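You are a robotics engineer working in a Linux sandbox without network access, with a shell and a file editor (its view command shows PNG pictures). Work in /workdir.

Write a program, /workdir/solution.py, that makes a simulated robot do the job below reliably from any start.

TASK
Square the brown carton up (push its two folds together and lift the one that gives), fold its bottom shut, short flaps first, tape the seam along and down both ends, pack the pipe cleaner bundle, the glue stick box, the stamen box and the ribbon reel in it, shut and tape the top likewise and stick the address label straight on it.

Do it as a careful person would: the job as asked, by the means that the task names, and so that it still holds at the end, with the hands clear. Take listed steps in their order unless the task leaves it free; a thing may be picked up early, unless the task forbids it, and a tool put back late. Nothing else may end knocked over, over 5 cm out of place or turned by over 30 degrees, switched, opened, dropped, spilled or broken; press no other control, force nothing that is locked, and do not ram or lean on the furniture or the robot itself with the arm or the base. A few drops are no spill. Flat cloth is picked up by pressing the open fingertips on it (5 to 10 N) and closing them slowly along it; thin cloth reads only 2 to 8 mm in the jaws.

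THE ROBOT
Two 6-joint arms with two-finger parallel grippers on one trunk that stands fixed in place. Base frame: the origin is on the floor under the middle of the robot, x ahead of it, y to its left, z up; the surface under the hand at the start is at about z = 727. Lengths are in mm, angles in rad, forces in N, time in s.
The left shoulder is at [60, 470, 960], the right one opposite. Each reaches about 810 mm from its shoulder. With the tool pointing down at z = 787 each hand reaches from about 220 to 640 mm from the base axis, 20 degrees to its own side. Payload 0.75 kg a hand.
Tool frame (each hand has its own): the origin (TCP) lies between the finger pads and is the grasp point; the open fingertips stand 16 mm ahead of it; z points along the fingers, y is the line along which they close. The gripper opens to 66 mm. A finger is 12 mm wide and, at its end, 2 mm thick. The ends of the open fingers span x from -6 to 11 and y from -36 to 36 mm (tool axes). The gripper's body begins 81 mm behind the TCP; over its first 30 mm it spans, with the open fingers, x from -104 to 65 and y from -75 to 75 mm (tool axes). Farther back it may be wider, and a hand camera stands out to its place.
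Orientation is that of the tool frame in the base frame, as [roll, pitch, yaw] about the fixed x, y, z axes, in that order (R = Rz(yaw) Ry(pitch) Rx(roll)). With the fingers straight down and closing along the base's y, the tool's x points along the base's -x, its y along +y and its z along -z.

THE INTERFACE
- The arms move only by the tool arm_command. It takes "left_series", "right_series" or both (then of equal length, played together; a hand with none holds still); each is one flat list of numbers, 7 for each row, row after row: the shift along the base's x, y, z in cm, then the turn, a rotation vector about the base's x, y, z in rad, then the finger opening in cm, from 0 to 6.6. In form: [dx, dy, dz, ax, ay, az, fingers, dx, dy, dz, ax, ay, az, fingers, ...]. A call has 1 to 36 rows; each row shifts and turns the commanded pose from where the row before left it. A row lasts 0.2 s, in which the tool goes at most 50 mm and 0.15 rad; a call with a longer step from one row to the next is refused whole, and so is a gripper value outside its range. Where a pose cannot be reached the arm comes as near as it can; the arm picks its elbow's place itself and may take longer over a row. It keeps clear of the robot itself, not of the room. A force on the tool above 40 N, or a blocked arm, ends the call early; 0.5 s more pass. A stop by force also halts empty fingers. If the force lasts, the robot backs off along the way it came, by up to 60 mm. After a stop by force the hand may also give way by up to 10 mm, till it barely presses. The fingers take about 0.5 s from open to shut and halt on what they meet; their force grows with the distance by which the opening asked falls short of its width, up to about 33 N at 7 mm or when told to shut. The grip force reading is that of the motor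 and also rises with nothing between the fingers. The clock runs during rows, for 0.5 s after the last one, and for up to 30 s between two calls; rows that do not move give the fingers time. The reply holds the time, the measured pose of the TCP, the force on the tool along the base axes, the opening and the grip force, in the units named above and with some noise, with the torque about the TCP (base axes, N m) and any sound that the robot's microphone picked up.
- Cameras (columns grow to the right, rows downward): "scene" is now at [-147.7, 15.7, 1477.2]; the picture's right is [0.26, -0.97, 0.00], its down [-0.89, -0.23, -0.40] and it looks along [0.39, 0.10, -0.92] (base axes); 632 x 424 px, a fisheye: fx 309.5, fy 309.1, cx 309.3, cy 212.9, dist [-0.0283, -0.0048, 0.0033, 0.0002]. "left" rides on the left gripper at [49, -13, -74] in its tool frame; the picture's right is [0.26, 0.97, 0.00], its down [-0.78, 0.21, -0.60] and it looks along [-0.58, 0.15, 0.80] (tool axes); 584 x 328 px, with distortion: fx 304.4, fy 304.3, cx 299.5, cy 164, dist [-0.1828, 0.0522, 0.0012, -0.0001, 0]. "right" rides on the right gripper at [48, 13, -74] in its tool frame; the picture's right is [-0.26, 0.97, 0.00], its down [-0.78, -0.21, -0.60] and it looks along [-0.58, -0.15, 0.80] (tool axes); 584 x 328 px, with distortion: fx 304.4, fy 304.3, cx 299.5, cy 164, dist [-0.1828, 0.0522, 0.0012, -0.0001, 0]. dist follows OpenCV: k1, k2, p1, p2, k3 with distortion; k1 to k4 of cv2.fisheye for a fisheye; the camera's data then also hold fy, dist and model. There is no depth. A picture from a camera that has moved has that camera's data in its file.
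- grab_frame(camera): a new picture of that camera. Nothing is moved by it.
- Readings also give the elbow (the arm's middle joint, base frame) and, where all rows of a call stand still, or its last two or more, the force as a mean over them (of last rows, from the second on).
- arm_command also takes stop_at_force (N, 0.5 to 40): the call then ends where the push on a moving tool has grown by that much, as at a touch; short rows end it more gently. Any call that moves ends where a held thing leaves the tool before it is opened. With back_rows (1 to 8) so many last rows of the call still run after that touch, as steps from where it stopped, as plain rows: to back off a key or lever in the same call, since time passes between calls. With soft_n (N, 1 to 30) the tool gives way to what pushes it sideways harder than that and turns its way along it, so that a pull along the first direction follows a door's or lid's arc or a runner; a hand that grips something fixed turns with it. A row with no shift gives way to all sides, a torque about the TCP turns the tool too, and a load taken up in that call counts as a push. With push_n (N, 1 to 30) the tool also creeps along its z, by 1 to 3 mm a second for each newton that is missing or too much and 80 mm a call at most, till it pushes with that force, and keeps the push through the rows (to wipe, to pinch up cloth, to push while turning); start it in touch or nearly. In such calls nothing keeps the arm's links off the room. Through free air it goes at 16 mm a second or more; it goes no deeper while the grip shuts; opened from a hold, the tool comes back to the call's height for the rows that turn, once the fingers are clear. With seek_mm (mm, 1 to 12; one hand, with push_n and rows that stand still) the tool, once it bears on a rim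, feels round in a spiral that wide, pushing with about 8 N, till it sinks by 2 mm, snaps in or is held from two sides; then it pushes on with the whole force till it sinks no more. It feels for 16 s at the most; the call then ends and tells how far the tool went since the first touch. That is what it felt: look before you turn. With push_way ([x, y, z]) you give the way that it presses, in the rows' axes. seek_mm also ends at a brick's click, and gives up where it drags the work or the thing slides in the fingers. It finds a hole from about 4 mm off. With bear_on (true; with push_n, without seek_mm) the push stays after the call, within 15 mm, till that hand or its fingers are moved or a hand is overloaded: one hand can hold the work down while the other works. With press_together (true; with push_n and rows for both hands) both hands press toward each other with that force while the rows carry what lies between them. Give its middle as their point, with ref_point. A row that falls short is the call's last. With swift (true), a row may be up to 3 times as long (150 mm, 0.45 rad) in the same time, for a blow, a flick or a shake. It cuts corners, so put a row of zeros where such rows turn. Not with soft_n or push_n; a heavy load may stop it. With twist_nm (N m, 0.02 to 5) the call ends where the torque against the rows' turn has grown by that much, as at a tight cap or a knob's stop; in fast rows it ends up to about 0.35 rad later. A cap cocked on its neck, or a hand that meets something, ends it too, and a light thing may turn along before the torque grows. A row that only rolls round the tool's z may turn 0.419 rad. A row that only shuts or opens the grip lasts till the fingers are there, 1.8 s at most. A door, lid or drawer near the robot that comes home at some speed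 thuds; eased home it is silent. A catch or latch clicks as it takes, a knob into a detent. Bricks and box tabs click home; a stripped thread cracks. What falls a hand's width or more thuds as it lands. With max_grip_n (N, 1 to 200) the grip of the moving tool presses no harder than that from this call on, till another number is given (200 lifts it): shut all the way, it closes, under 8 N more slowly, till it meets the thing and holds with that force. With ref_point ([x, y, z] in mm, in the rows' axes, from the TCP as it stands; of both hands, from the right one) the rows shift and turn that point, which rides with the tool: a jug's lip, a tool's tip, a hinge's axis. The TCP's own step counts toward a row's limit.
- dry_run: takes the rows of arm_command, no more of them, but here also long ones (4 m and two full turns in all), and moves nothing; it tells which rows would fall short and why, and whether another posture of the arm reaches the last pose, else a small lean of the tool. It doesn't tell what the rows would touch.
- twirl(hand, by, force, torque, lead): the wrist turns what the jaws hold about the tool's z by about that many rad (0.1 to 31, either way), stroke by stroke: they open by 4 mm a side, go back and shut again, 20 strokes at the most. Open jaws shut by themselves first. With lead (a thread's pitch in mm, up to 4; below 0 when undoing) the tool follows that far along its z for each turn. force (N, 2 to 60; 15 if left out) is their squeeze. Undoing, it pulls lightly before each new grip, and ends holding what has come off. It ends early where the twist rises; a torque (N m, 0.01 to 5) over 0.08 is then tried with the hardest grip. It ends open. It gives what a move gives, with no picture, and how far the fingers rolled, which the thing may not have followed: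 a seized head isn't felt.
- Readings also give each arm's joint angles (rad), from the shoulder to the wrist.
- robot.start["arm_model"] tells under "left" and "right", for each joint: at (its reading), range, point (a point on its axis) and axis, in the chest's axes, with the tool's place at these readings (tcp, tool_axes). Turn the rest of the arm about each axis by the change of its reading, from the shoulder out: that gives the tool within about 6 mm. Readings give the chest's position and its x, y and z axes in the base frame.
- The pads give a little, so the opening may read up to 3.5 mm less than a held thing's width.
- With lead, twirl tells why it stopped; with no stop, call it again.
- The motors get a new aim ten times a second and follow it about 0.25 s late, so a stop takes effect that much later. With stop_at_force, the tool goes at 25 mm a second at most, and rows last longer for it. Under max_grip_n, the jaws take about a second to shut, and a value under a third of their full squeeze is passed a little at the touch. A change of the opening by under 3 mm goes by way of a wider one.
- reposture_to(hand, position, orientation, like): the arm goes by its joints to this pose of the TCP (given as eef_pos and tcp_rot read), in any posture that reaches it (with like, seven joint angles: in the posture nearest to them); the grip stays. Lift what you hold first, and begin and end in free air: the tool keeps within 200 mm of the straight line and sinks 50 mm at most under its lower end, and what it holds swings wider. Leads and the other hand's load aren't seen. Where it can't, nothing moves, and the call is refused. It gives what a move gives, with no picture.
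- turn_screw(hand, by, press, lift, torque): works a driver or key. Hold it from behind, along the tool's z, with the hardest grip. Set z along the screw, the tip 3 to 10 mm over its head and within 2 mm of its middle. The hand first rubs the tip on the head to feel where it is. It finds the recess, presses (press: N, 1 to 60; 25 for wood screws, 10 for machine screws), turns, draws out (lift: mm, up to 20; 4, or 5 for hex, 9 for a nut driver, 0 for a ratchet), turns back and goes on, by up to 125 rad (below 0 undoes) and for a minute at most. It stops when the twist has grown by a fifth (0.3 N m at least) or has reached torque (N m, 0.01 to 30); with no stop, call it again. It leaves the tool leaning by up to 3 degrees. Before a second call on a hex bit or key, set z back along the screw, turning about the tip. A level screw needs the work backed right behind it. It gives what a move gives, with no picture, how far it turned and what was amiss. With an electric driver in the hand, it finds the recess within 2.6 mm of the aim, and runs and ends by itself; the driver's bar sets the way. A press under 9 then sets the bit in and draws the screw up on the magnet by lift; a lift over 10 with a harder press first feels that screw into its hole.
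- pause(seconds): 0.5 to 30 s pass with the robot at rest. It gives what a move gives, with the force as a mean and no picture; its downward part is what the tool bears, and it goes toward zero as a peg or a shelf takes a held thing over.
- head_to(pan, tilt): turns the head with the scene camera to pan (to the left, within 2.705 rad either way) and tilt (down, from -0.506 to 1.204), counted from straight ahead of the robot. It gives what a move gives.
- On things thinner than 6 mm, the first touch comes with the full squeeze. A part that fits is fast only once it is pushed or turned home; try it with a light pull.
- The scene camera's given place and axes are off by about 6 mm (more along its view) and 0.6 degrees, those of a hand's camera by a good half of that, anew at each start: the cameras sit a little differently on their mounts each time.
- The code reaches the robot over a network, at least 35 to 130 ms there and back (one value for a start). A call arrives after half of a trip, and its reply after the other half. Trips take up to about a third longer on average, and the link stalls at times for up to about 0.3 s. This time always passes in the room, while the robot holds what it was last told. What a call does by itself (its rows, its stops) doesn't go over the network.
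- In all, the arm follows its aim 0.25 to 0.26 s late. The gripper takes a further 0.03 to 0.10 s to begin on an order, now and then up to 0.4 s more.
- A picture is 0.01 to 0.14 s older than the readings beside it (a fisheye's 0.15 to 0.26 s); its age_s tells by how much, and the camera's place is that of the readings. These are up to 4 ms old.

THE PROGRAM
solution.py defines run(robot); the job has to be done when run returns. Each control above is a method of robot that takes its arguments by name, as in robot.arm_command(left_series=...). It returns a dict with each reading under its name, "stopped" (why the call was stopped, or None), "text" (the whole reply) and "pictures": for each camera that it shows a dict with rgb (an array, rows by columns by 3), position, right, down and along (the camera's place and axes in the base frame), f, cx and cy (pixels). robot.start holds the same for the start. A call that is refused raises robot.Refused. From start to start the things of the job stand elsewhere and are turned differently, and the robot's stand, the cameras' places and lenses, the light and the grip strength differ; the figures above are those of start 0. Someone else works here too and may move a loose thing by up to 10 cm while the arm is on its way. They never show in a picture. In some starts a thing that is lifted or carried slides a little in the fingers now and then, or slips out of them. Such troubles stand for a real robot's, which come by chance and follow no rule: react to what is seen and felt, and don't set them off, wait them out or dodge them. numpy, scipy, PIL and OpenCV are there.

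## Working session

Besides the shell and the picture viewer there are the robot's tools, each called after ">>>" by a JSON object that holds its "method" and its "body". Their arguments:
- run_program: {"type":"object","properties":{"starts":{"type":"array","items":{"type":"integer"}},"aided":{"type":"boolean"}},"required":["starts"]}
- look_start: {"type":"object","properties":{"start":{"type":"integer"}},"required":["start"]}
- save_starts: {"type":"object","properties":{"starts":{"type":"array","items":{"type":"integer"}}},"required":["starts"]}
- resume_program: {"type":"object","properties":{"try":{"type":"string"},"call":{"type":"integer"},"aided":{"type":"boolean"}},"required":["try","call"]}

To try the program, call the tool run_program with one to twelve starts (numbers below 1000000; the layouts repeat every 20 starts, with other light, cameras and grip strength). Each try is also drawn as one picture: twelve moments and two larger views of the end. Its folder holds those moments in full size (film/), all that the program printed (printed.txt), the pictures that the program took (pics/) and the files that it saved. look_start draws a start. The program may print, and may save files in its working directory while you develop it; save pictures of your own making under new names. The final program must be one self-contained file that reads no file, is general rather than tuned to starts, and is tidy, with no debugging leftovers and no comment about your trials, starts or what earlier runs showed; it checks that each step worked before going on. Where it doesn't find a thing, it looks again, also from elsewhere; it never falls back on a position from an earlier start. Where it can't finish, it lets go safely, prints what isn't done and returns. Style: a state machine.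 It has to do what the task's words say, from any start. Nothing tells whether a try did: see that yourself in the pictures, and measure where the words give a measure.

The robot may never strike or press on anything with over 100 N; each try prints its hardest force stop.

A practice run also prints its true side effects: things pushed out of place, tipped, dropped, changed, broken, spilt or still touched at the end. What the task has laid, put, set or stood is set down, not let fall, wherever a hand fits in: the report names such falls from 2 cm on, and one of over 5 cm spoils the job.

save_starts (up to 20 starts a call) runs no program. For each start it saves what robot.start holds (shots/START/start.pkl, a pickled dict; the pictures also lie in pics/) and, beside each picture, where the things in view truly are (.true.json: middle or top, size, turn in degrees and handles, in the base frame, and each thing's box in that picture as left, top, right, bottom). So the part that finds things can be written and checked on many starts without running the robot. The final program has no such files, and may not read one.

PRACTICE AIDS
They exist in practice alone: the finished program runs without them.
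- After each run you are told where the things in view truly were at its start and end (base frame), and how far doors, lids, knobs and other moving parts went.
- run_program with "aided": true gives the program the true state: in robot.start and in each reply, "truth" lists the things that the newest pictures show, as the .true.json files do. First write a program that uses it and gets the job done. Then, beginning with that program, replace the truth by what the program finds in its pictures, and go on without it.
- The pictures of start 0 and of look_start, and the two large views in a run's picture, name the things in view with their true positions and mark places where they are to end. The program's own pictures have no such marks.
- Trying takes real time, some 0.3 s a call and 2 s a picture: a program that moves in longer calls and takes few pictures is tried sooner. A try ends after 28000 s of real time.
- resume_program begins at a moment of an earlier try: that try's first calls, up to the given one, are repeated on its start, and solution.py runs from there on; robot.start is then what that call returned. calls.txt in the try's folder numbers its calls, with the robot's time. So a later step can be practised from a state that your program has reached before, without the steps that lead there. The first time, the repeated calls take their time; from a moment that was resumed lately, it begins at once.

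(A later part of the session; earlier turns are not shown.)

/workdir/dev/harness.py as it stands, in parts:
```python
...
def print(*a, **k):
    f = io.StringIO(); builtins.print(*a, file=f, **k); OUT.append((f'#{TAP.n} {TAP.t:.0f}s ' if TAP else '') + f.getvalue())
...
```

```bash
cd /workdir/dev; cat src/45_items.py src/50_fold.py
```

```text
# ------------------------------------------------------------ loose things

GRIP_DEPTH = 13
# Sideways leans, the jaws' play and the share off the middle, from the plain grip to the cramped one.
GRIP_STYLES = (((0,), 24, 0), ((0,), 12, 0), ((-13, 13), 24, 0), ((-13, 13), 12, 0), ((0, -13, 13), 12, 0.4))
Grasp = namedtuple("Grasp", "hand pose")
# Each item's place in the carton, and how the hand stands there to fit between the flaps.
Slot = namedtuple("Slot", "x y headings pitch lean")
SLOTS = dict(zip(ITEMS, (Slot(0, -56, (0, 180), 86, -18), Slot(0, 55, (0, 180), 86, 18),
                         Slot(-33, 0, (180,), 78, 0), Slot(33, 0, (0,), 78, 0))))


def grip_pose(item, turn, pitch, lean, play, back):
    """Open jaws across the top of an item, back of its middle by a share of its overlength."""
    length, width, height = item.size
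    frame = rz(item.yaw + turn)
    tip = vec(back * (width - length), 0, max(height - GRIP_DEPTH + 6 * cos(pitch), 5 + abs(lean) / 3))
    return reach(item.p + frame @ tip, frame @ rx(lean) @ aim(0, pitch), min(OPEN, width + play))


def hover(pose):
    return shifted(pose, pose.R @ (20, 0, -75))


class Handler:
    """Picks items up and sets them down."""

    def __init__(self, bench):
        self.bench, self.rig = bench, bench.rig
        self.taken_at, self.doubted = None, ZERO

    def room(self, hand, pose, blocks, stretch=LONGEST):
        """The room round a hand on its way in to a pose; none if that is out of reach."""
        arm = self.rig.arms[hand]
        if not arm.can_reach(pose, hover(pose), stretch=stretch):
            return -math.inf
        return gap(np.vstack([arm.points(pose), hand_points(hover(pose))]), blocks)

    def grasps(self, item, extra=(), hands=HANDS, pitches=(90, 70, 52, 39, 33), margin=0):
        """The ways to grip an item that leave room round the hand, the best first."""
        blocks = self.bench.blocks(item.name, *["carton"] * bool(extra)) + list(extra)
        for leans, play, back in GRIP_STYLES:
            found = []
            for pitch, hand, lean, turn in itertools.product(pitches, hands, leans,
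                                                             range(0, 360, item.shape.period or 15)):
                pose = grip_pose(item, turn, pitch, lean, play, back)
                room = self.room(hand, pose, blocks, LONGEST - 2 * margin)
                if room > 3 + margin:
                    merit = min(room, 12) + pitch / 10 - abs(self.rig.arms[hand].inverse(pose)[5])
                    found.append((merit, Grasp(hand, pose)))
            yield from (grasp for _, grasp in sorted(found, key=lambda entry: -entry[0]))

    def pick(self, name, grasp):
        """Look at an item from close by and grip it. Gives the item and the hand's pose."""
        hand, planned = grasp.hand, self.bench.things[name]
        self.bench.park(*(other for other in HANDS if other != hand))
        self.bench.fly({hand: hover(grasp.pose)})
        close_by = Search(planned.p[:2], 21, (planned.yaw - 12, planned.yaw + 12), 0.4)
        if not self.bench.spot(name, [self.rig.picture(hand)], close_by) and norm(planned.p - self.doubted) > 10:
            self.doubted = planned.p               # if a new look finds it here again, that is trusted
            raise Trouble(f"the {name} is no longer where it was")
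        item = self.bench.things[name]
        if item.tipped != planned.tipped:
            raise Trouble(f"the {name} has tipped over")
        if not item.shape.period:
            item.place[2] = planned.yaw
        pose = carried(grasp.pose, planned, item)
        self.rig.move({hand: shifted(pose, -30 * pose.R[:, 2])}, trim=True)
        self.rig.move({hand: pose}, step=10)
        self.rig.move({hand: pose._replace(grip=0)}, hold=6, max_grip_n=18)
        if self.rig.width(hand) < 12:
            raise Trouble(f"the fingers missed the {name}")
        del self.bench.things[name]
        self.rig.arms[hand].carry((item.footprint() - pose.p) @ pose.R, 0.5)
        self.taken_at = pose._replace(grip=0)
        covered = PLATFORM[-1, 0] + 16 - item.footprint()[:, 0].min()
        if covered > 0:                            # draw it out from under the platform
            self.rig.move({hand: [shifted(pose, (x, 0, 14), 0) for x in (0, covered)]}, step=8)
        return item, self.taken_at

    def put(self, hand, pose):
        """Lower what a hand holds till it is borne, and let go of it."""
        self.rig.lower(hand, shifted(pose, -1.5 * Z))
        self.rig.release(hand, 9)

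    def put_back(self, hand):
        self.bench.fly({hand: shifted(self.taken_at, Z * 35)})
        self.put(hand, self.taken_at)

    def free_places(self, item, camera, zones):
        """Places for an item on bare table or mat and outside the zones, the nearest first."""
        blocks = [block._replace(bottom=0) for block in (*self.bench.blocks(item.name), *zones)]
        bare = camera.colour("brown orange slate")
        mat = self.bench.things["mat"].blocks()
        places = lattice(range(250, 580, 15), range(-560, 330, 15), (0, 90, 45, -45))
        for place in sorted(places, key=lambda place: norm(place[:2] - item.p[:2]) + abs(place[2]) / 3):
            there = Thing(item.name, place, self.bench.floor_at(place), item.tipped)
            if gap(there.footprint(), blocks) > 22:
                around = np.vstack([there.footprint(margin) for margin in (-10, 10, 28)])
                unknown = around[gaps(around, blocks + item.blocks() + mat) > 28]
                if not len(unknown) or sample(bare, camera.project(unknown)).mean() > 0.97:
                    yield there

    def shift(self, name, camera, zones, suits):
        """Move an item to the nearest free place that suits. False if there is no way to."""
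        item = self.bench.things[name]
        grasps = list(self.grasps(item)) or list(self.grasps(item, margin=-4))
        for there in filter(suits, self.free_places(item, camera, zones) if grasps else ()):
            for grasp, turn in itertools.product(grasps, range(0, 360, item.shape.period or 45)):
                goal = Thing(name, there.place + Z * turn, there.floor, item.tipped)
                if (abs(wrap(goal.yaw - item.yaw)) <= 90
                        and self.room(grasp.hand, carried(grasp.pose, item, goal), self.bench.blocks(name)) > 8):
                    item, pose = self.pick(name, grasp)
                    end = carried(pose, item, goal)
                    self.bench.fly({grasp.hand: shifted(end, Z * 35)})
                    self.put(grasp.hand, end)
                    self.bench.things[name] = goal
                    self.rig.back_off(grasp.hand, 50)
                    return True
        return False

    def packing_grasps(self, item, margin=0):
        return self.grasps(item, (), ("right",), (SLOTS[item.name].pitch,), margin)

    def stowed(self, item, pose):
        """The pose in which a hand that grips an item like this sets it down in its slot."""
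        slot, carton = SLOTS[item.name], self.bench.carton
        turn, lean = heading_of(pose.R[:, 1]) - 90 - item.yaw, math.degrees(math.asin(pose.R[2, 1]))
        tilt, heading = min(((slot.lean - lean * cos(heading), heading) for heading in slot.headings),
                            key=lambda way: round(abs(way[0])))
        floor = MAT + CARD * (2 if slot.y else 1) + item.size[1] / 2 * abs(sin(tilt))
        return carried(pose, item, Pose(at_height(carton.at(slot.x, slot.y, 0), floor),
                                        carton.R @ rx(tilt) @ rz(heading - turn)))

    def pack(self, name, grasp):
        end = self.stowed(*self.pick(name, grasp))
        inset = shifted(end, -13 * np.sign(SLOTS[name].y) * self.bench.carton.R[:, 1])
        self.bench.fly({"right": shifted(inset, Z * 190)})
        self.rig.move({"right": shifted(inset, Z * 125)}, step=20, trim=True)
        self.rig.move({"right": shifted(inset, Z * 30)}, step=14)
        self.put("right", end)
        self.rig.move({"right": shifted(self.rig.arms["right"].goal, Z * 190)}, step=22)

    def see_packed(self, names):
        """Those of the items that show in their slots."""
        carton = self.bench.carton
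        self.bench.fly({"right": self.bench.view_from("right", at_height(carton.top, MAT), 330)})
        camera, seen = self.rig.picture("right"), []
        for name in names:
            slot, part = SLOTS[name], SHAPES[name].parts[0]
            around = lattice(range(-24, 25, 4), range(-24, 25, 4), (part.high - 98,)) + (slot.x, slot.y, 0)
            if sample(camera.colour(part.colours), camera.project(carton.top + around @ carton.R.T)).mean() > 0.15:
                seen.append(name)
        return seen


# ---------------------------------------------------- squaring and folding

DRAG_POINT, DRAG_PIVOT = 135, 330
ASKEW = 10                       # from this yaw on, the carton cannot be rolled in the clamp


def chisel(place, hand, angle=0.0, out=0.0, up=0.0):
    """The pose that sets a shut hand's edge on its fold, raised by an angle about the crease."""
    radius = FOLD_RADIUS[hand]
    local = CREASE + (0, SIDE[hand] * (radius * cos(angle) + out), radius * sin(angle) + up)
    axes = (aim(np.clip(-80, place[2] - 100, place[2] - 75), 56 - angle / 3.8, -90) if hand == "left"
            else aim(place[2] + 90, 64, 90))
    return reach(at_height(place, MAT + CARD) + rz(place[2]) @ local, axes, 0,
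                 (0, 2 * np.sign(axes[2, 1]), 16))


def dragged(place, side, shift):
    """Where the flat carton ends when a point near one of its folds is dragged."""
    along = rz(place[2])[:, 1] * side
    point = at_height(place, 0) + along * DRAG_POINT
    for _ in range(6):
        along = unit(along * DRAG_PIVOT + shift / 6)
    return at_height(point + shift - along * DRAG_POINT, heading_of(along * side) - 90)


def squaring_room(start, end):
    """The room for dragging the flat carton, and for the left hand at its fold."""
    room = [Block(end + rz(end[2]) @ (-4, 200, 0), (20, 24), 900)]
    if norm(end - start):
        room += [Block(on_way, (126, 180), 900) for on_way in ((start + end) / 2, end)]
    return room


def both(pose_of, *steps):
    """For each hand, the poses that a function gives for the steps."""
    return {hand: [pose_of(hand, *np.atleast_1d(step)) for step in steps] for hand in HANDS}


def inward(yaw, force):
    return {hand: -SIDE[hand] * force * rz(yaw)[:, 1] for hand in HANDS}


RELAXED = inward(0, 0)


class Folder:
    """Two-handed moves on the carton."""

    def __init__(self, bench):
        self.bench, self.rig = bench, bench.rig

    def hindrance(self, place, margin=0):
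        """By how many mm in all the flat carton at a place is short of reach or room."""
        outline = at_height(place, MAT) + np.insert(FLAT_CARTON, 2, 0, axis=1) @ rz(place[2]).T
        blocks = self.bench.blocks("flat carton", *ITEMS)
        beyond = max(self.rig.arms["left"].stretch(chisel(place, "left", angle)) - most
                     for angle, most in ((0, 572), (48, 588)))
        return sum(max(0, lack) for lack in (
            margin + beyond, margin + 192 - outline[:, 0].min(),
            5 * (margin - gap(Thing("flat carton", place).footprint(count=100), blocks)),
            *(room - gap(hand_points(chisel(place, hand, 1, 12 + margin)), blocks)
              for hand, room in zip(HANDS, (12, 0)))))

    def drag_pose(self, place, side, shift):
        """The right hand's pose on the flat carton for a drag; None if there is no reach or room."""
        point = at_height(place, MAT + 3 * CARD) + rz(place[2])[:, 1] * side * DRAG_POINT
        arm, blocks = self.rig.arms["right"], self.bench.blocks("flat carton", *ITEMS)
        for heading, pitch in ((40, 85), (0, 85), (90, 85), (130, 85), (70, 68)):
            pose = reach(point, aim(heading, pitch), 0)
            if all(arm.can_reach(end) and gap(arm.points(end), blocks) > 8
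                   for end in (pose, shifted(pose, 1.1 * shift))):
                return pose
        return None

    def plan_drag(self, place):
        """The side and the shift of a short drag that helps most and meets few items."""
        items = [self.bench.things[name].footprint() for name in ITEMS]

        def cost(drag):
            end = dragged(place, *drag)
            met = sum(gap(item, squaring_room(place, end)) < 8 for item in items)
            return 20 * self.hindrance(end, 8) + norm(drag[1]) + 3 * abs(end[2] - 5) + 120 * met

        shifts = lattice(range(-140, 141, 20), range(-60, 141, 20), (0,))
        for drag in sorted(itertools.product((1, -1), shifts[np.linalg.norm(shifts, axis=1) > 15]), key=cost):
            if self.drag_pose(place, *drag):
                return drag
        return None

    def drag(self, place, side, shift):
        pose = self.drag_pose(place, side, shift)
        self.bench.fly({"right": shifted(pose, Z * 30)})
        self.rig.lower("right", pose, 9)
        self.rig.move({"right": pose}, rows=2, push={"right": 3 * unit(shift) - 9 * Z})
        self.rig.move({"right": shifted(pose, shift * 1.1)}, step=8)
        self.rig.move({"right": shifted(pose, shift * 1.1)}, rows=2, push=RELAXED)
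        self.bench.things["flat carton"].place = dragged(place, side, shift)
        self.rig.back_off("right", 50)

    def square(self, tube, nudge):
        """Push the folds together, lift the right one, and hold the creases bent well past
        square, as they spring back. nudge sets the fingers higher on the folds."""
        rig, yaw, opened = self.rig, tube.place[2], tube.angle
        ups = {"left": nudge + 0.4 + 2.6 * (opened > 12), "right": nudge + 0.6 - 5 * (opened > 12)}

        def folds(hand, left, right, up=0, out=0):
            angle = left if hand == "left" else right
            return chisel(tube.place, hand, angle, out, ups[hand] + up * (angle > 0))

        def span():
            left, right = (arm.pose() for arm in rig.arms.values())
            return norm(left.p - right.p + 16 * (left.R - right.R)[:, 2])

        def give_up(left, right, why):
            rig.move(both(folds, (left, right), (left, opened), (left, opened, 0, 15)), step=10, push=RELAXED)
            raise Trouble(why)

        self.bench.fly({hand: shifted(folds(hand, 0, opened, 0, 12 + opened / 5), 30 * Z) for hand in HANDS},
                       "flat carton")
        wanted = {hand: folds(hand, 0, opened).p[2] for hand in HANDS}
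        for _ in range(4):
            rig.move(both(folds, (0, opened, 0, 11 + opened / 8)), step=6)
            rig.move(both(folds, (0, opened, 0, 1)), step=4)
            errors = {hand: rig.arms[hand].pose().p[2] - wanted[hand] for hand in HANDS}
            if max(map(abs, errors.values())) < 1.2 + opened / 30:
                break
            for hand in HANDS:
                ups[hand] -= 0.8 * errors[hand]
        if opened < 24:
            rig.move(both(folds, (0, opened)), rows=5, push=inward(yaw, 9))
            flat = span()
            if flat < 340:
                give_up(3, opened, "a finger slipped past its fold")
            rig.move(both(folds, (0, opened + 6)), step=2)
            rig.move(both(folds, (0, 30, 4)), step=6, push=inward(yaw, 7))
            if norm(rig.miss("left")) > 30:
                give_up(3, 15, "a finger slipped past its fold")
            if span() > flat - 3:
                give_up(0, 15, "the carton stayed flat")
        if opened < 50:
            rig.move(both(folds, (0, 45, 6), (0, 58, 8)), step=8, push=inward(yaw, 3))
        rig.move(both(folds, (0, max(opened + 3, 70), 6)), rows=3, step=8, push=inward(yaw, 2.5))
        rig.move(both(folds, (15, 73, 4), (30, 79, 4), (40, 85, 3), (48, 90, 2)), step=10, hold=34)
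        rig.move(both(folds, (44, 87, -6), (33, 80, -8), (20, 78, -8)), step=8, push=inward(yaw, 0.5))
        rig.move(both(folds, (11, 82, -8), (2.5, 88, -5)), step=8, push=RELAXED)
        rig.move({"left": [folds("left", 1, 0, 0, 20), folds("left", 12, 0, 0, 45)],
                  "right": folds("right", 0, 88, -5, 50)}, step=10)

    def stand_by(self):
        """Both hands high beside the carton, where they don't hide it."""
        middle = self.bench.carton.middle
        self.bench.fly({hand: Pose(vec(350, middle[1] + 250 * SIDE[hand], 1000),
                                   aim(-80 * SIDE[hand], 45), OPEN) for hand in HANDS})

    def carry(self, goal, lift, rolls=(0, 0), force=8, rolling_force=8, offset=0):
        """Clamp the carton by its end walls, offset from their middles. The right hand's two
        fingertips keep it square and turn it, on the left hand's shut tip as a pivot.
        Lift it, take it to the goal, roll it and set it down."""
        rig, carton = self.rig, self.bench.carton
        first, last = carton.place[2], goal.place[2]
        high = max(carton.middle[2], goal.middle[2]) + lift

        def clamp(hand, share, roll, z, out=-1):
            yaw = first + share * (last - first)
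            frame = rz(yaw) @ ry(roll)
            point = (at_height(carton.middle + share * (goal.middle - carton.middle), z)
                     + frame @ (-offset, SIDE[hand] * (HALF_LENGTH + 2 + out), 0))
            if hand == "left":
                spin = 110 * (np.mean(rolls) - roll) / max(1, np.ptp(rolls)) - np.ptp(rolls) / 7
                axes = aim(max(yaw, 0) - 93, 38 if max(first, last) < ASKEW else 66, spin)
                return reach(point, axes, 0, (-5, 0, 16))
            pitch = np.interp(roll, (0, 90, 180), (38, 0, -18))
            return reach(point, frame @ aim(90, pitch), OPEN - offset / 3, (1 - 6 * cos(roll), 0, 16))

        start, end = (0, rolls[0], carton.middle[2]), (1, rolls[1], goal.middle[2] - 1)
        self.bench.fly({hand: shifted(clamp(hand, *start, 35), 10 * Z) for hand in HANDS})
        rig.move(both(clamp, (*start, 15), start), step=8)
        rig.move(both(clamp, start), rows=5, push=inward(first, force))
        rig.move(both(clamp, (0, rolls[0], high)), step=12)
        rig.move(both(clamp, *((share, rolls[0], high) for share in np.linspace(0, 1, 9)[1:])), step=15,
                 push=inward(last, force))
        if np.ptp(rolls):
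            rig.move(both(clamp, (1, rolls[0], high)), rows=2, push=inward(last, rolling_force))
            rig.move(both(clamp, *((1, roll, high) for roll in np.linspace(*rolls, 13)[1:])), step=15)
        rig.move(both(clamp, (1, rolls[1], min(high, end[2] + 12))), step=15)
        rig.move(both(clamp, end), step=3)
        self.bench.carton = goal
        rig.move(both(clamp, end), rows=5, push=RELAXED)
        rig.move(both(clamp, (*end, 12), (1, rolls[1], end[2] + 15, 45)), step=12)

    def fold_short_flaps(self):
        """Bend both short flaps well into the carton, as they spring back."""
        carton = self.bench.carton

        def finger(hand, angle, radius=50, off=3):
            pitch = np.interp(angle, (0, 90, 135), (15, 50, 64))
            return reach(carton.on_flap(hand, angle, radius, off),
                         carton.R @ aim(-90 * SIDE[hand], pitch, -90 * SIDE[hand]), 0)

        self.bench.fly({hand: finger(hand, 0, 50, 35) for hand in HANDS})
        for angles in ((0, 20, 40), (60, 75, 90, 105, 120, 135, 142)):
            push = {hand: force - 2 * Z * sin(angles[-1])
                    for hand, force in inward(carton.place[2], 2 * cos(angles[-1])).items()}
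            self.rig.move(both(finger, *angles), step=8, hold=angles[-1] // 100 * 10, push=push)
        self.rig.move(both(finger, *range(120, 0, -20), (0, 80, 30)), step=15, push=RELAXED)
        carton.flaps.update(left=70, right=70)

    def on_long_flap(self, hand, angle, radius=55, off=4, y=0, pitch=42):
        """A shut hand's tip on its long flap: the near one for the left hand."""
        carton, side = self.bench.carton, SIDE[hand]
        return reach(carton.on_flap(LONG_FLAP[hand], angle, radius, off, y * side),
                     carton.R @ aim(10 - 90 * side, pitch, -90 * side), 0)

    def fold_long_flaps(self):
        """Hold the short flaps down and roll each long flap over them by its end."""
        rig, carton = self.rig, self.bench.carton
        first = {hand: np.clip(carton.flaps[LONG_FLAP[hand]], -38, 0) for hand in HANDS}

        def jaws(hand, angle, grip, y=70):
            side = SIDE[hand]
            yaw = carton.place[2] if hand == "right" else min(carton.place[2], 3)   # to keep the wrist bent
            return reach(carton.on_flap(LONG_FLAP[hand], angle, 60, 0, y * side),
                         rz(yaw) @ ry(side * max(angle, -27)) @ aim(-90 * side, 12, 180), grip)

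        def span(y, z):
            axes = carton.R @ aim(90, 67, -76)
            return reach(carton.at(13, y, z), axes, OPEN, (0, 35 * np.sign(axes[2, 1]), 16))

        def roll(hand, *angles, **options):
            rig.move({hand: [jaws(hand, angle, 0) for angle in angles]}, step=9, **options)

        def take(hand):
            rig.move({hand: jaws(hand, first[hand], OPEN)}, step=20)
            rig.move({hand: jaws(hand, first[hand], 0)}, hold=4, max_grip_n=200)
            if not 1 < rig.width(hand) < 9:
                raise Trouble(f"the {LONG_FLAP[hand]} flap is not between the fingers")

        self.bench.fly({"left": jaws("left", first["left"], OPEN, 140), "right": span(0, 135)})
        take("left")
        rig.move({"right": span(50, 115)}, trim=True)
        rig.move({"right": [span(50, 32), span(44, -6)]}, step=12, push={"right": -2 * Z})
        roll("left", first["left"] / 2, 0, 20, 40, push={"left": -Z})
        rig.move({"right": [span(44, 45), span(30, 100), span(-60, 140)]}, step=25, push=RELAXED)
        roll("left", 60, 78)
        roll("left", 60, 38, push=RELAXED)
        self.bench.fly({"right": jaws("right", first["right"], OPEN, 145)})
        take("right")
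        roll("right", first["right"] / 2, 0, 20, 40, 60, 78, push={"right": -Z})
        roll("right", 60, 38, push=RELAXED)
        rig.move(both(jaws, (38, 20)), hold=2)
        rig.move(both(jaws, (38, 20, 140)))
        carton.flaps.update(near=38, far=38, left=85, right=85)

    def crease_long_flaps(self):
        """Press both long flaps flat."""
        self.bench.fly({hand: self.on_long_flap(hand, 10, 95, y=40) for hand in HANDS})
        self.rig.move(both(self.on_long_flap, (15, 60)), step=20)
        self.rig.move(both(self.on_long_flap, 30, 45, 60, 75, 90), step=8, hold=12,
                      push=dict.fromkeys(HANDS, -5 * Z))
        self.rig.move(both(self.on_long_flap, 75, 60, 45, 30, (15, 95)), step=12, push=RELAXED)
        self.bench.carton.flaps.update(near=44, far=44)

    def spread_long_flaps(self):
        """Bend both long flaps outward, to let a hand in between them. The fingers slide
        toward the hinges on the way, which keeps the carton down on the mat."""
        rig, carton = self.rig, self.bench.carton

        def angle(hand, by):
            return max(min(0, carton.flaps[LONG_FLAP[hand]] + 8) - by, -100)

        def finger(hand, angle, radius):
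            return self.on_long_flap(hand, angle, radius, -4, 45 * SIDE[hand], 60)

        def inside(hand, by, radius):
            return finger(hand, angle(hand, by), radius)

        def bend(force, *steps):
            last = {hand: angle(hand, steps[-1][0]) for hand in HANDS}
            rig.move(both(inside, *steps), step=8, push={
                hand: force * carton.R @ (-SIDE[hand] * cos(last[hand]), 0, sin(last[hand])) for hand in HANDS})

        self.bench.fly({hand: finger(hand, 12, 105) for hand in HANDS})
        rig.move({hand: [finger(hand, 15, 62), inside(hand, -15, 62)] for hand in HANDS}, step=15)
        bend(4.3, (0, 59), (17, 57), (35, 53))
        bend(5.6, (58, 47))
        bend(4, (80, 46), (100, 47))
        carton.flaps.update(near=-48, far=-48)
        rig.move(both(inside, (40, 48), (20, 52), (0, 55), (-25, 105)), step=12, push=RELAXED)
```

```bash
cd /workdir; grep -n '#\|"""' dev/src/30_things.py dev/src/35_carton.py | cut -d: -f3- | cut -c1-170; python3 - <<'E'
import ast,re,collections
s=open('/workdir/solution.py').read(); t=ast.parse(s)
w=collections.Counter(re.findall(r'\w+',s))
defs=[n.name for n in ast.walk(t) if isinstance(n,(ast.FunctionDef,ast.ClassDef))]+[x.id for n in t.body if isinstance(n,ast.Assign) for tt in n.targets for x in ast.walk(tt) if isinstance(x,ast.Name)]
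print('unused',[d for d in defs if w[d]<2], 'imports',{m:w[m] for m in('copy','itertools','math','Counter','cv2','least_squares','Rotation')}, 'longest',max(map(len,s.split('\n'))))
E
```

```text
# ----------------------------------------------------- things on the table
# period is the turn that leaves a shape the same. bulk lists the room that it takes, as
# (x, y, length, width, low, high), where that is more than its first part.
    """Each point's distance from the nearest of the blocks; below zero inside one."""
# The gun's origin is its roller and its x runs from the handle to the roller.
    """The gun as it stands on its roll and the end of its handle, with one of its faces in sight."""
    """A shape lying on the table at place = (x, y, yaw), or tipped onto its side there."""
        """Points on a part's silhouette as seen from an eye, with the directions outward
        and along it, for one place or an array of places."""
        """Up to 1, for a silhouette that has the thing's colours just inside it and
        not just outside. What is hidden counts neither way."""
        """Where the picture shows the silhouette, up to window mm from where it is
        expected: points in the thing's frame, their pixels, and normals in the picture."""
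    """Settle a thing's place on its edges in the pictures."""
    """Much of the mat's edge is hidden, so take the nearest place that covers all that shows of it."""
    """The best place for a thing within spread of a middle; its score says how good it is."""
# ------------------------------------------------------------- calibration
    """The pixels of the open fingers' corners, which stay put while all else moves."""
    """Fit the joints' offsets, the cameras' mounts and the things' places to the
    edges in all shots. Gives the number of edge points that each camera agrees with."""
# -------------------------------------------------------- the carton, set up
# Each wall's outward direction, its distance from the middle, half its width and half its height.
LONG_FLAP = {"left": "near", "right": "far"}           # the one that each hand works
    """The squared carton, on its open flaps (stilts) or on its shut bottom. Its frame
    flaps holds the upper flaps' angles from upright, inward."""
        """The point at a radius from a flap's hinge and off mm outside it, at an angle."""
        """The upper flaps and then the sides below them, each as a corner and two edges."""
        """Points on the panels' edges that an eye sees, in the carton's frame, with each
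        edge's direction and the direction into its panel."""
        """For each place, how well each point of the carton's edges agrees with the picture."""
        """Settle the place and the flaps' angles on a picture."""
CREASE = vec(0, -30, 0)                      # the flat carton's crease on the mat, from its middle
FOLD_RADIUS = {"left": 210, "right": 150}    # from that crease to each fold
    """The carton on its side, opened by an angle. Its place is that of the flat carton."""
unused [] imports {'copy': 3, 'itertools': 9, 'math': 25, 'Counter': 4, 'cv2': 14, 'least_squares': 2, 'Rotation': 4} longest 118
```

```bash
cmp /workdir/solution.py /workdir/runs/075_start200/solution.py && echo same
```

```text
same
```

>>> {"method": "run_program", "body": {"starts": [212,213,214,215,216,217,218,219,220,221,222,223]}}

```text
start 212: the program ran to its end; ended at 1173 s after 511 calls; force stops 0; side effects: none; picture: runs/076_start212/film.png
truly, at the start (base frame, mm): brown carton middle [373.0, -198.0, 729.0], turned -91.0 degrees; pipe cleaner bundle middle [393.0, -8.0, 739.0], turned -36.0 degrees; brown carton inside top [329.0, -197.0, 805.0], turned -91.0 degrees; glue stick box middle [321.0, 139.0, 734.0], turned -9.0 degrees; stamen box middle [427.0, 111.0, 739.0], turned -167.0 degrees; ribbon reel middle [577.0, 37.0, 737.0], turned 5.0 degrees; address label middle [518.0, 145.0, 800.0], turned -93.0 degrees; label feeder middle [556.0, 143.0, 762.0], turned -93.0 degrees; brown carton left wall middle [374.0, -168.0, 735.0], turned to 2.0 degrees (shut 90.0, open 0.0); brown carton left bottom flap middle [289.0, -167.0, 735.0], turned to 0.0 degrees (shut 90.0, open 0.0); brown carton front bottom flap middle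 [285.0, -197.0, 729.0], turned to 0.0 degrees (shut 90.0, open 0.0); brown carton back wall middle [372.0, -348.0, 738.0], turned to 178.0 degrees (shut 90.0, open 0.0); brown carton left top flap middle [459.0, -169.0, 735.0], turned to 0.0 degrees (shut 90.0, open 0.0); brown carton back bottom flap middle [283.0, -347.0, 738.0], turned to 0.0 degrees (shut 90.0, open 0.0); brown carton front top flap middle [462.0, -199.0, 729.0], turned to 0.0 degrees (shut 90.0, open 0.0); brown carton back top flap middle [461.0, -349.0, 738.0], turned to 0.0 degrees (shut 90.0, open 0.0)
truly, at the end (base frame, mm): brown carton middle [407.0, -141.0, 779.0], turned -45.0 degrees; address label middle [371.0, -164.0, 832.0], turned -134.0 degrees; brown carton back top flap middle [326.0, -223.0, 830.0], turned to 90.0 degrees (shut 90.0, open 0.0); brown carton back wall middle [299.0, -250.0, 779.0], turned to 90.1 degrees (shut 90.0, open 0.0); hamper tray middle [416.0, 390.0, 740.0], turned -90.0 degrees; brown carton right wall middle [428.0, -271.0, 779.0], turned to 89.9 degrees (shut 90.0, open 0.0); blue tape gun middle [524.0, -556.0, 754.0], turned 12.0 degrees
truly, parts that move: brown carton left wall turns from 90 (shut) to 0 (open) degrees: 2 at the start, 2 to 135 on the way, 89.9 at the end; brown carton left bottom flap turns from 90 (shut) to 0 (open) degrees: 0 at the start, 0 to 130 on the way, 89.7 at the end; brown carton front bottom flap turns from 90 (shut) to 0 (open) degrees: 0 at the start, -0.2 to 90.3 on the way, 89.9 at the end; brown carton back wall turns from 90 (shut) to 0 (open) degrees: 178 at the start, 45 to 178 on the way, 90.1 at the end; brown carton left top flap turns from 90 (shut) to 0 (open) degrees: 0 at the start, 0 to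 129.7 on the way, 90 at the end; brown carton back bottom flap turns from 90 (shut) to 0 (open) degrees: 0 at the start, -1.3 to 90.3 on the way, 89.9 at the end; brown carton front top flap turns from 90 (shut) to 0 (open) degrees: 0 at the start, -95.5 to 90.3 on the way, 90.3 at the end; brown carton back top flap turns from 90 (shut) to 0 (open) degrees: 0 at the start, -99 to 90.3 on the way, 90 at the end
pack: the fingers missed the glue stick box
The job is done.

start 213: the program ran to its end; ended at 1598 s after 719 calls; force stops 0; side effects: none; picture: runs/076_start213/film.png
truly, at the start (base frame, mm): pipe cleaner bundle middle [369.0, -24.0, 737.0], turned 1.0 degrees; brown carton inside top [460.0, -201.0, 805.0], turned -95.0 degrees; glue stick box middle [402.0, 51.0, 734.0], turned -4.0 degrees; stamen box middle [321.0, 143.0, 739.0], turned -81.0 degrees; ribbon reel middle [500.0, 61.0, 737.0], turned -168.0 degrees; address label middle [610.0, 63.0, 800.0], turned -116.0 degrees; brown carton back bottom flap middle [403.0, -347.0, 738.0], turned to 0.0 degrees (shut 90.0, open 0.0); brown carton front bottom flap middle [416.0, -198.0, 729.0], turned to 0.0 degrees (shut 90.0, open 0.0); brown carton left bottom flap middle [423.0, -168.0, 735.0], turned to 0.0 degrees (shut 90.0, open 0.0); brown carton back wall middle [492.0, -354.0, 738.0], turned to 178.0 degrees (shut 90.0, open 0.0); brown carton left wall middle [507.0, -175.0, 735.0], turned to 2.0 degrees (shut 90.0, open 0.0); brown carton back top flap middle [581.0, -362.0, 738.0], turned to 0.0 degrees (shut 90.0, open 0.0); brown carton front top flap middle [593.0, -213.0, 729.0], turned to 0.0 degrees (shut 90.0, open 0.0); brown carton left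 top flap middle [592.0, -182.0, 735.0], turned to 0.0 degrees (shut 90.0, open 0.0); blue tape gun middle [470.0, -608.0, 754.0], turned 8.0 degrees
truly, at the end (base frame, mm): brown carton middle [417.0, -154.0, 779.0], turned -45.0 degrees; address label middle [387.0, -176.0, 832.0], turned -136.0 degrees; brown carton back top flap middle [335.0, -236.0, 830.0], turned to 90.0 degrees (shut 90.0, open 0.0); brown carton back wall middle [308.0, -263.0, 779.0], turned to 90.3 degrees (shut 90.0, open 0.0); blue tape gun middle [476.0, -608.0, 754.0], turned 8.0 degrees; hamper tray middle [416.0, 340.0, 740.0], turned -90.0 degrees; brown carton left top flap middle [314.0, -160.0, 826.0], turned to 90.0 degrees (shut 90.0, open 0.0); brown carton front top flap middle [390.0, -181.0, 830.0], turned to 90.3 degrees (shut 90.0, open 0.0)
truly, parts that move: brown carton back bottom flap turns from 90 (shut) to 0 (open) degrees: 0 at the start, -0.6 to 90.3 on the way, 89.9 at the end; brown carton front bottom flap turns from 90 (shut) to 0 (open) degrees: 0 at the start, -0.3 to 90.3 on the way, 89.9 at the end; brown carton left bottom flap turns from 90 (shut) to 0 (open) degrees: 0 at the start, 0 to 129.7 on the way, 89.7 at the end; brown carton back wall turns from 90 (shut) to 0 (open) degrees: 178 at the start, 45 to 178 on the way, 90.3 at the end; brown carton left wall turns from 90 (shut) to 0 (open) degrees: 2 at the start, 2 to 135 on the way, 89.7 at the end; brown carton back top flap turns from 90 (shut) to 0 (open) degrees: 0 at the start, -96.6 to 90.3 on the way, 90 at the end; brown carton front top flap turns from 90 (shut) to 0 (open) degrees: 0 at the start, -96 to 90.3 on the way, 90.3 at the end; brown carton left top flap turns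 from 90 (shut) to 0 (open) degrees: 0 at the start, 0 to 129.9 on the way, 90 at the end
check_tape: the tape does not cover the seam
pack: the fingers missed the pipe cleaner bundle
check_packed: the pipe cleaner bundle is not in the carton
check_tape: the tape does not cover the seam
The job is done.

start 214: the program ran to its end; ended at 1168 s after 518 calls; force stops 0; side effects: none; picture: runs/076_start214/film.png
truly, at the start (base frame, mm): brown carton middle [350.0, -259.0, 729.0], turned -100.0 degrees; pipe cleaner bundle middle [394.0, -78.0, 739.0], turned -151.0 degrees; brown carton inside top [306.0, -251.0, 805.0], turned -100.0 degrees; glue stick box middle [341.0, 17.0, 734.0], turned -175.0 degrees; stamen box middle [272.0, 90.0, 739.0], turned 11.0 degrees; ribbon reel middle [442.0, 15.0, 737.0], turned -94.0 degrees; address label middle [554.0, 23.0, 800.0], turned -114.0 degrees; brown carton left wall middle [355.0, -229.0, 735.0], turned to 2.0 degrees (shut 90.0, open 0.0); brown carton left top flap middle [438.0, -244.0, 735.0], turned to 0.0 degrees (shut 90.0, open 0.0); brown carton front top flap middle [437.0, -274.0, 729.0], turned to 0.0 degrees (shut 90.0, open 0.0); brown carton back wall middle [323.0, -406.0, 738.0], turned to 178.0 degrees (shut 90.0, open 0.0); brown carton left bottom flap middle [271.0, -214.0, 735.0], turned to 0.0 degrees (shut 90.0, open 0.0); brown carton back top flap middle [411.0, -422.0, 738.0], turned to 0.0 degrees (shut 90.0, open 0.0); brown carton front bottom flap middle [262.0, -243.0, 729.0], turned to 0.0 degrees (shut 90.0, open 0.0); label feeder middle [589.0, 8.0, 762.0], turned -114.0 degrees; brown carton back bottom flap middle [236.0, -391.0, 738.0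], turned to 0.0 degrees (shut 90.0, open 0.0)
truly, at the end (base frame, mm): brown carton middle [413.0, -146.0, 779.0], turned -45.0 degrees; address label middle [381.0, -166.0, 832.0], turned -135.0 degrees; brown carton back top flap middle [333.0, -229.0, 830.0], turned to 90.0 degrees (shut 90.0, open 0.0); brown carton back wall middle [306.0, -257.0, 779.0], turned to 90.6 degrees (shut 90.0, open 0.0); brown carton right top flap middle [408.0, -250.0, 826.0], turned to 89.9 degrees (shut 90.0, open 0.0); blue tape gun middle [459.0, -654.0, 754.0], turned 12.0 degrees; hamper tray middle [366.0, 290.0, 740.0], turned -90.0 degrees; brown carton right wall middle [435.0, -276.0, 779.0], turned to 89.4 degrees (shut 90.0, open 0.0); brown carton left top flap middle [311.0, -153.0, 826.0], turned to 89.9 degrees (shut 90.0, open 0.0)
truly, parts that move: brown carton left wall turns from 90 (shut) to 0 (open) degrees: 2 at the start, 2 to 135 on the way, 89.4 at the end; brown carton left top flap turns from 90 (shut) to 0 (open) degrees: 0 at the start, 0 to 129.4 on the way, 89.9 at the end; brown carton front top flap turns from 90 (shut) to 0 (open) degrees: 0 at the start, -95.2 to 90.2 on the way, 90.2 at the end; brown carton back wall turns from 90 (shut) to 0 (open) degrees: 178 at the start, 45 to 178 on the way, 90.6 at the end; brown carton left bottom flap turns from 90 (shut) to 0 (open) degrees: 0 at the start, 0 to 129.9 on the way, 89.7 at the end; brown carton back top flap turns from 90 (shut) to 0 (open) degrees: 0 at the start, -96.4 to 90.3 on the way, 90 at the end; brown carton front bottom flap turns from 90 (shut) to 0 (open) degrees: 0 at the start, -0.1 to 90.3 on the way, 89.9 at the end; brown carton back bottom flap turns from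 90 (shut) to 0 (open) degrees: 0 at the start, -1.3 to 90.3 on the way, 89.9 at the end
pack: the fingers missed the ribbon reel
check_packed: the ribbon reel is not in the carton
The job is done.

start 215: the program ran to its end; ended at 1180 s after 531 calls; force stops 0; side effects: none; picture: runs/076_start215/film.png
truly, at the start (base frame, mm): brown carton middle [367.0, -201.0, 729.0], turned -79.0 degrees; pipe cleaner bundle middle [287.0, 31.0, 737.0], turned -5.0 degrees; brown carton inside top [324.0, -209.0, 805.0], turned -79.0 degrees; glue stick box middle [394.0, 100.0, 734.0], turned 8.0 degrees; stamen box middle [279.0, 183.0, 739.0], turned -82.0 degrees; ribbon reel middle [289.0, 109.0, 737.0], turned -78.0 degrees; address label middle [530.0, 61.0, 800.0], turned -89.0 degrees; brown carton back wall middle [395.0, -349.0, 738.0], turned to 178.0 degrees (shut 90.0, open 0.0); brown carton left wall middle [362.0, -172.0, 735.0], turned to 2.0 degrees (shut 90.0, open 0.0); brown carton back top flap middle [482.0, -332.0, 738.0], turned to 0.0 degrees (shut 90.0, open 0.0); brown carton back bottom flap middle [308.0, -365.0, 738.0], turned to 0.0 degrees (shut 90.0, open 0.0); brown carton front top flap middle [455.0, -185.0, 729.0], turned to 0.0 degrees (shut 90.0, open 0.0); brown carton left top flap middle [445.0, -156.0, 735.0], turned to 0.0 degrees (shut 90.0, open 0.0); brown carton front bottom flap middle [280.0, -218.0, 729.0], turned to 0.0 degrees (shut 90.0, open 0.0); brown carton left bottom flap middle [278.0, -187.0, 735.0], turned to 0.0 degrees (shut 90.0, open 0.0); label feeder middle [568.0, 62.0, 762.0], turned -89.0 degrees
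truly, at the end (base frame, mm): brown carton middle [418.0, -149.0, 779.0], turned -46.0 degrees; address label middle [387.0, -173.0, 832.0], turned -136.0 degrees; hamper tray middle [366.0, 390.0, 740.0], turned -90.0 degrees; blue tape gun middle [429.0, -563.0, 754.0], turned 8.0 degrees; brown carton back top flap middle [335.0, -229.0, 830.0], turned to 89.9 degrees (shut 90.0, open 0.0); brown carton back wall middle [307.0, -256.0, 779.0], turned to 90.0 degrees (shut 90.0, open 0.0); brown carton right wall middle [437.0, -279.0, 779.0], turned to 90.0 degrees (shut 90.0, open 0.0); brown carton left top flap middle [315.0, -153.0, 826.0], turned to 89.9 degrees (shut 90.0, open 0.0)
truly, parts that move: brown carton back wall turns from 90 (shut) to 0 (open) degrees: 178 at the start, 45 to 178 on the way, 90 at the end; brown carton left wall turns from 90 (shut) to 0 (open) degrees: 2 at the start, 2 to 135 on the way, 90 at the end; brown carton back top flap turns from 90 (shut) to 0 (open) degrees: 0 at the start, -104.3 to 90.3 on the way, 89.9 at the end; brown carton back bottom flap turns from 90 (shut) to 0 (open) degrees: 0 at the start, -2.4 to 90.3 on the way, 89.9 at the end; brown carton front top flap turns from 90 (shut) to 0 (open) degrees: 0 at the start, -97.2 to 90.2 on the way, 90.2 at the end; brown carton left top flap turns from 90 (shut) to 0 (open) degrees: 0 at the start, 0 to 129.9 on the way, 89.9 at the end; brown carton front bottom flap turns from 90 (shut) to 0 (open) degrees: 0 at the start, -0.3 to 90.3 on the way, 89.9 at the end; brown carton left bottom flap turns from 90 (shut) to 0 (open) degrees: 0 at the start, 0 to 130 on the way, 89.7 at the end
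pack: the fingers missed the ribbon reel
check_packed: the ribbon reel is not in the carton
The job is done.

start 216: the program ran to its end; ended at 1120 s after 493 calls; force stops 0; side effects: none; picture: runs/076_start216/film.png
truly, at the start (base frame, mm): brown carton middle [433.0, -105.0, 729.0], turned -90.0 degrees; pipe cleaner bundle middle [383.0, 82.0, 737.0], turned 0.0 degrees; brown carton inside top [388.0, -105.0, 805.0], turned -90.0 degrees; glue stick box middle [363.0, 155.0, 734.0], turned -2.0 degrees; stamen box middle [376.0, 247.0, 739.0], turned -163.0 degrees; ribbon reel middle [488.0, 140.0, 737.0], turned 92.0 degrees; address label middle [556.0, 145.0, 800.0], turned -90.0 degrees; brown carton left bottom flap middle [348.0, -75.0, 735.0], turned to 0.0 degrees (shut 90.0, open 0.0); brown carton front bottom flap middle [344.0, -105.0, 729.0], turned to 0.0 degrees (shut 90.0, open 0.0); brown carton back bottom flap middle [344.0, -255.0, 738.0], turned to 0.0 degrees (shut 90.0, open 0.0); brown carton left wall middle [433.0, -75.0, 735.0], turned to 2.0 degrees (shut 90.0, open 0.0); brown carton back wall middle [433.0, -255.0, 738.0], turned to 178.0 degrees (shut 90.0, open 0.0); brown carton left top flap middle [518.0, -75.0, 735.0], turned to 0.0 degrees (shut 90.0, open 0.0); brown carton front top flap middle [522.0, -105.0, 729.0], turned to 0.0 degrees (shut 90.0, open 0.0); brown carton back top flap middle [522.0, -255.0, 738.0], turned to 0.0 degrees (shut 90.0, open 0.0); label feeder middle [594.0, 145.0, 762.0], turned -90.0 degrees
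truly, at the end (base frame, mm): brown carton middle [412.0, -103.0, 779.0], turned -45.0 degrees; address label middle [376.0, -125.0, 832.0], turned -135.0 degrees; hamper tray middle [416.0, 440.0, 740.0], turned -90.0 degrees; blue tape gun middle [473.0, -506.0, 754.0], turned 10.0 degrees; brown carton back top flap middle [330.0, -184.0, 830.0], turned to 90.0 degrees (shut 90.0, open 0.0); brown carton back wall middle [303.0, -211.0, 779.0], turned to 90.1 degrees (shut 90.0, open 0.0)
truly, parts that move: brown carton left bottom flap turns from 90 (shut) to 0 (open) degrees: 0 at the start, 0 to 129.6 on the way, 89.7 at the end; brown carton front bottom flap turns from 90 (shut) to 0 (open) degrees: 0 at the start, -0.1 to 90.3 on the way, 89.9 at the end; brown carton back bottom flap turns from 90 (shut) to 0 (open) degrees: 0 at the start, -10.5 to 90.3 on the way, 89.9 at the end; brown carton left wall turns from 90 (shut) to 0 (open) degrees: 2 at the start, 2 to 135 on the way, 89.9 at the end; brown carton back wall turns from 90 (shut) to 0 (open) degrees: 178 at the start, 45 to 178 on the way, 90.1 at the end; brown carton left top flap turns from 90 (shut) to 0 (open) degrees: 0 at the start, 0 to 130.1 on the way, 90 at the end; brown carton front top flap turns from 90 (shut) to 0 (open) degrees: 0 at the start, -93.3 to 90.3 on the way, 90.3 at the end; brown carton back top flap turns from 90 (shut) to 0 (open) degrees: 0 at the start, -98.8 to 90.3 on the way, 90 at the end
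The job is done.

start 217: the program ran to its end; ended at 1129 s after 492 calls; force stops 0; side effects: none; picture: runs/076_start217/film.png
truly, at the start (base frame, mm): brown carton middle [433.0, -255.0, 729.0], turned -90.0 degrees; pipe cleaner bundle middle [428.0, -82.0, 737.0], turned -10.0 degrees; brown carton inside top [388.0, -255.0, 805.0], turned -90.0 degrees; glue stick box middle [363.0, 5.0, 734.0], turned -2.0 degrees; stamen box middle [349.0, 73.0, 739.0], turned -169.0 degrees; ribbon reel middle [466.0, 69.0, 737.0], turned -58.0 degrees; address label middle [556.0, -5.0, 800.0], turned -90.0 degrees; brown carton back bottom flap middle [344.0, -405.0, 738.0], turned to 0.0 degrees (shut 90.0, open 0.0); brown carton front bottom flap middle [344.0, -255.0, 729.0], turned to 0.0 degrees (shut 90.0, open 0.0); brown carton left bottom flap middle [348.0, -225.0, 735.0], turned to 0.0 degrees (shut 90.0, open 0.0); brown carton back wall middle [433.0, -405.0, 738.0], turned to 178.0 degrees (shut 90.0, open 0.0); brown carton left wall middle [433.0, -225.0, 735.0], turned to 2.0 degrees (shut 90.0, open 0.0); brown carton back top flap middle [522.0, -405.0, 738.0], turned to 0.0 degrees (shut 90.0, open 0.0); brown carton front top flap middle [522.0, -255.0, 729.0], turned to 0.0 degrees (shut 90.0, open 0.0); brown carton left top flap middle [518.0, -225.0, 735.0], turned to 0.0 degrees (shut 90.0, open 0.0); label feeder middle [594.0, -5.0, 762.0], turned -90.0 degrees
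truly, at the end (base frame, mm): brown carton middle [415.0, -147.0, 779.0], turned -46.0 degrees; address label middle [384.0, -169.0, 832.0], turned -136.0 degrees; brown carton back top flap middle [334.0, -229.0, 830.0], turned to 89.9 degrees (shut 90.0, open 0.0); brown carton back wall middle [306.0, -255.0, 779.0], turned to 90.5 degrees (shut 90.0, open 0.0); brown carton right top flap middle [409.0, -251.0, 826.0], turned to 89.9 degrees (shut 90.0, open 0.0); blue tape gun middle [470.0, -663.0, 754.0], turned 9.0 degrees; brown carton right wall middle [436.0, -278.0, 779.0], turned to 89.5 degrees (shut 90.0, open 0.0); hamper tray middle [416.0, 290.0, 740.0], turned -90.0 degrees; brown carton left top flap middle [313.0, -152.0, 826.0], turned to 89.9 degrees (shut 90.0, open 0.0); brown carton front top flap middle [388.0, -174.0, 830.0], turned to 90.2 degrees (shut 90.0, open 0.0)
truly, parts that move: brown carton back bottom flap turns from 90 (shut) to 0 (open) degrees: 0 at the start, -0.9 to 90.3 on the way, 89.9 at the end; brown carton front bottom flap turns from 90 (shut) to 0 (open) degrees: 0 at the start, -0.4 to 90.3 on the way, 89.9 at the end; brown carton left bottom flap turns from 90 (shut) to 0 (open) degrees: 0 at the start, 0 to 130.2 on the way, 89.7 at the end; brown carton back wall turns from 90 (shut) to 0 (open) degrees: 178 at the start, 45 to 178 on the way, 90.5 at the end; brown carton left wall turns from 90 (shut) to 0 (open) degrees: 2 at the start, 2 to 135 on the way, 89.5 at the end; brown carton back top flap turns from 90 (shut) to 0 (open) degrees: 0 at the start, -96.8 to 90.3 on the way, 89.9 at the end; brown carton front top flap turns from 90 (shut) to 0 (open) degrees: 0 at the start, -97.6 to 90.2 on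 the way, 90.2 at the end; brown carton left top flap turns from 90 (shut) to 0 (open) degrees: 0 at the start, 0 to 129.6 on the way, 89.9 at the end
The job is done.

start 218: the program ran to its end; ended at 1256 s after 518 calls; force stops 0; side effects: none; picture: runs/076_start218/film.png
truly, at the start (base frame, mm): brown carton middle [388.0, -274.0, 729.0], turned -102.0 degrees; pipe cleaner bundle middle [363.0, -79.0, 739.0], turned 21.0 degrees; brown carton inside top [344.0, -265.0, 805.0], turned -102.0 degrees; glue stick box middle [383.0, 15.0, 734.0], turned 10.0 degrees; stamen box middle [243.0, -32.0, 739.0], turned -81.0 degrees; ribbon reel middle [396.0, 88.0, 737.0], turned -88.0 degrees; address label middle [501.0, -27.0, 800.0], turned -101.0 degrees; brown carton left bottom flap middle [311.0, -227.0, 735.0], turned to 0.0 degrees (shut 90.0, open 0.0); brown carton back wall middle [357.0, -420.0, 738.0], turned to 178.0 degrees (shut 90.0, open 0.0); brown carton back top flap middle [444.0, -439.0, 738.0], turned to 0.0 degrees (shut 90.0, open 0.0); label feeder middle [539.0, -34.0, 762.0], turned -101.0 degrees; brown carton front bottom flap middle [301.0, -255.0, 729.0], turned to 0.0 degrees (shut 90.0, open 0.0); brown carton left wall middle [394.0, -244.0, 735.0], turned to 2.0 degrees (shut 90.0, open 0.0); brown carton back bottom flap middle [270.0, -402.0, 738.0], turned to 0.0 degrees (shut 90.0, open 0.0); brown carton front top flap middle [475.0, -292.0, 729.0], turned to 0.0 degrees (shut 90.0, open 0.0); brown carton left top flap middle [477.0, -262.0, 735.0], turned to 0.0 degrees (shut 90.0, open 0.0)
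truly, at the end (base frame, mm): brown carton middle [421.0, -150.0, 779.0], turned -46.0 degrees; address label middle [389.0, -175.0, 832.0], turned -136.0 degrees; brown carton back top flap middle [338.0, -231.0, 830.0], turned to 89.9 degrees (shut 90.0, open 0.0); brown carton back wall middle [311.0, -257.0, 779.0], turned to 90.5 degrees (shut 90.0, open 0.0); blue tape gun middle [443.0, -652.0, 754.0], turned 6.0 degrees; brown carton right top flap middle [413.0, -253.0, 826.0], turned to 89.9 degrees (shut 90.0, open 0.0); hamper tray middle [366.0, 290.0, 740.0], turned -90.0 degrees; brown carton right wall middle [439.0, -281.0, 779.0], turned to 89.5 degrees (shut 90.0, open 0.0); brown carton left top flap middle [319.0, -154.0, 826.0], turned to 89.9 degrees (shut 90.0, open 0.0); brown carton front top flap middle [394.0, -177.0, 830.0], turned to 90.2 degrees (shut 90.0, open 0.0)
truly, parts that move: brown carton left bottom flap turns from 90 (shut) to 0 (open) degrees: 0 at the start, 0 to 130 on the way, 89.7 at the end; brown carton back wall turns from 90 (shut) to 0 (open) degrees: 178 at the start, 45 to 178 on the way, 90.5 at the end; brown carton back top flap turns from 90 (shut) to 0 (open) degrees: 0 at the start, -97.6 to 90.3 on the way, 89.9 at the end; brown carton front bottom flap turns from 90 (shut) to 0 (open) degrees: 0 at the start, -1.9 to 90.3 on the way, 89.9 at the end; brown carton left wall turns from 90 (shut) to 0 (open) degrees: 2 at the start, 2 to 135 on the way, 89.5 at the end; brown carton back bottom flap turns from 90 (shut) to 0 (open) degrees: 0 at the start, -3.8 to 90.3 on the way, 89.9 at the end; brown carton front top flap turns from 90 (shut) to 0 (open) degrees: 0 at the start, -92.5 to 90.3 on the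 way, 90.2 at the end; brown carton left top flap turns from 90 (shut) to 0 (open) degrees: 0 at the start, 0 to 130 on the way, 89.9 at the end
The job is done.

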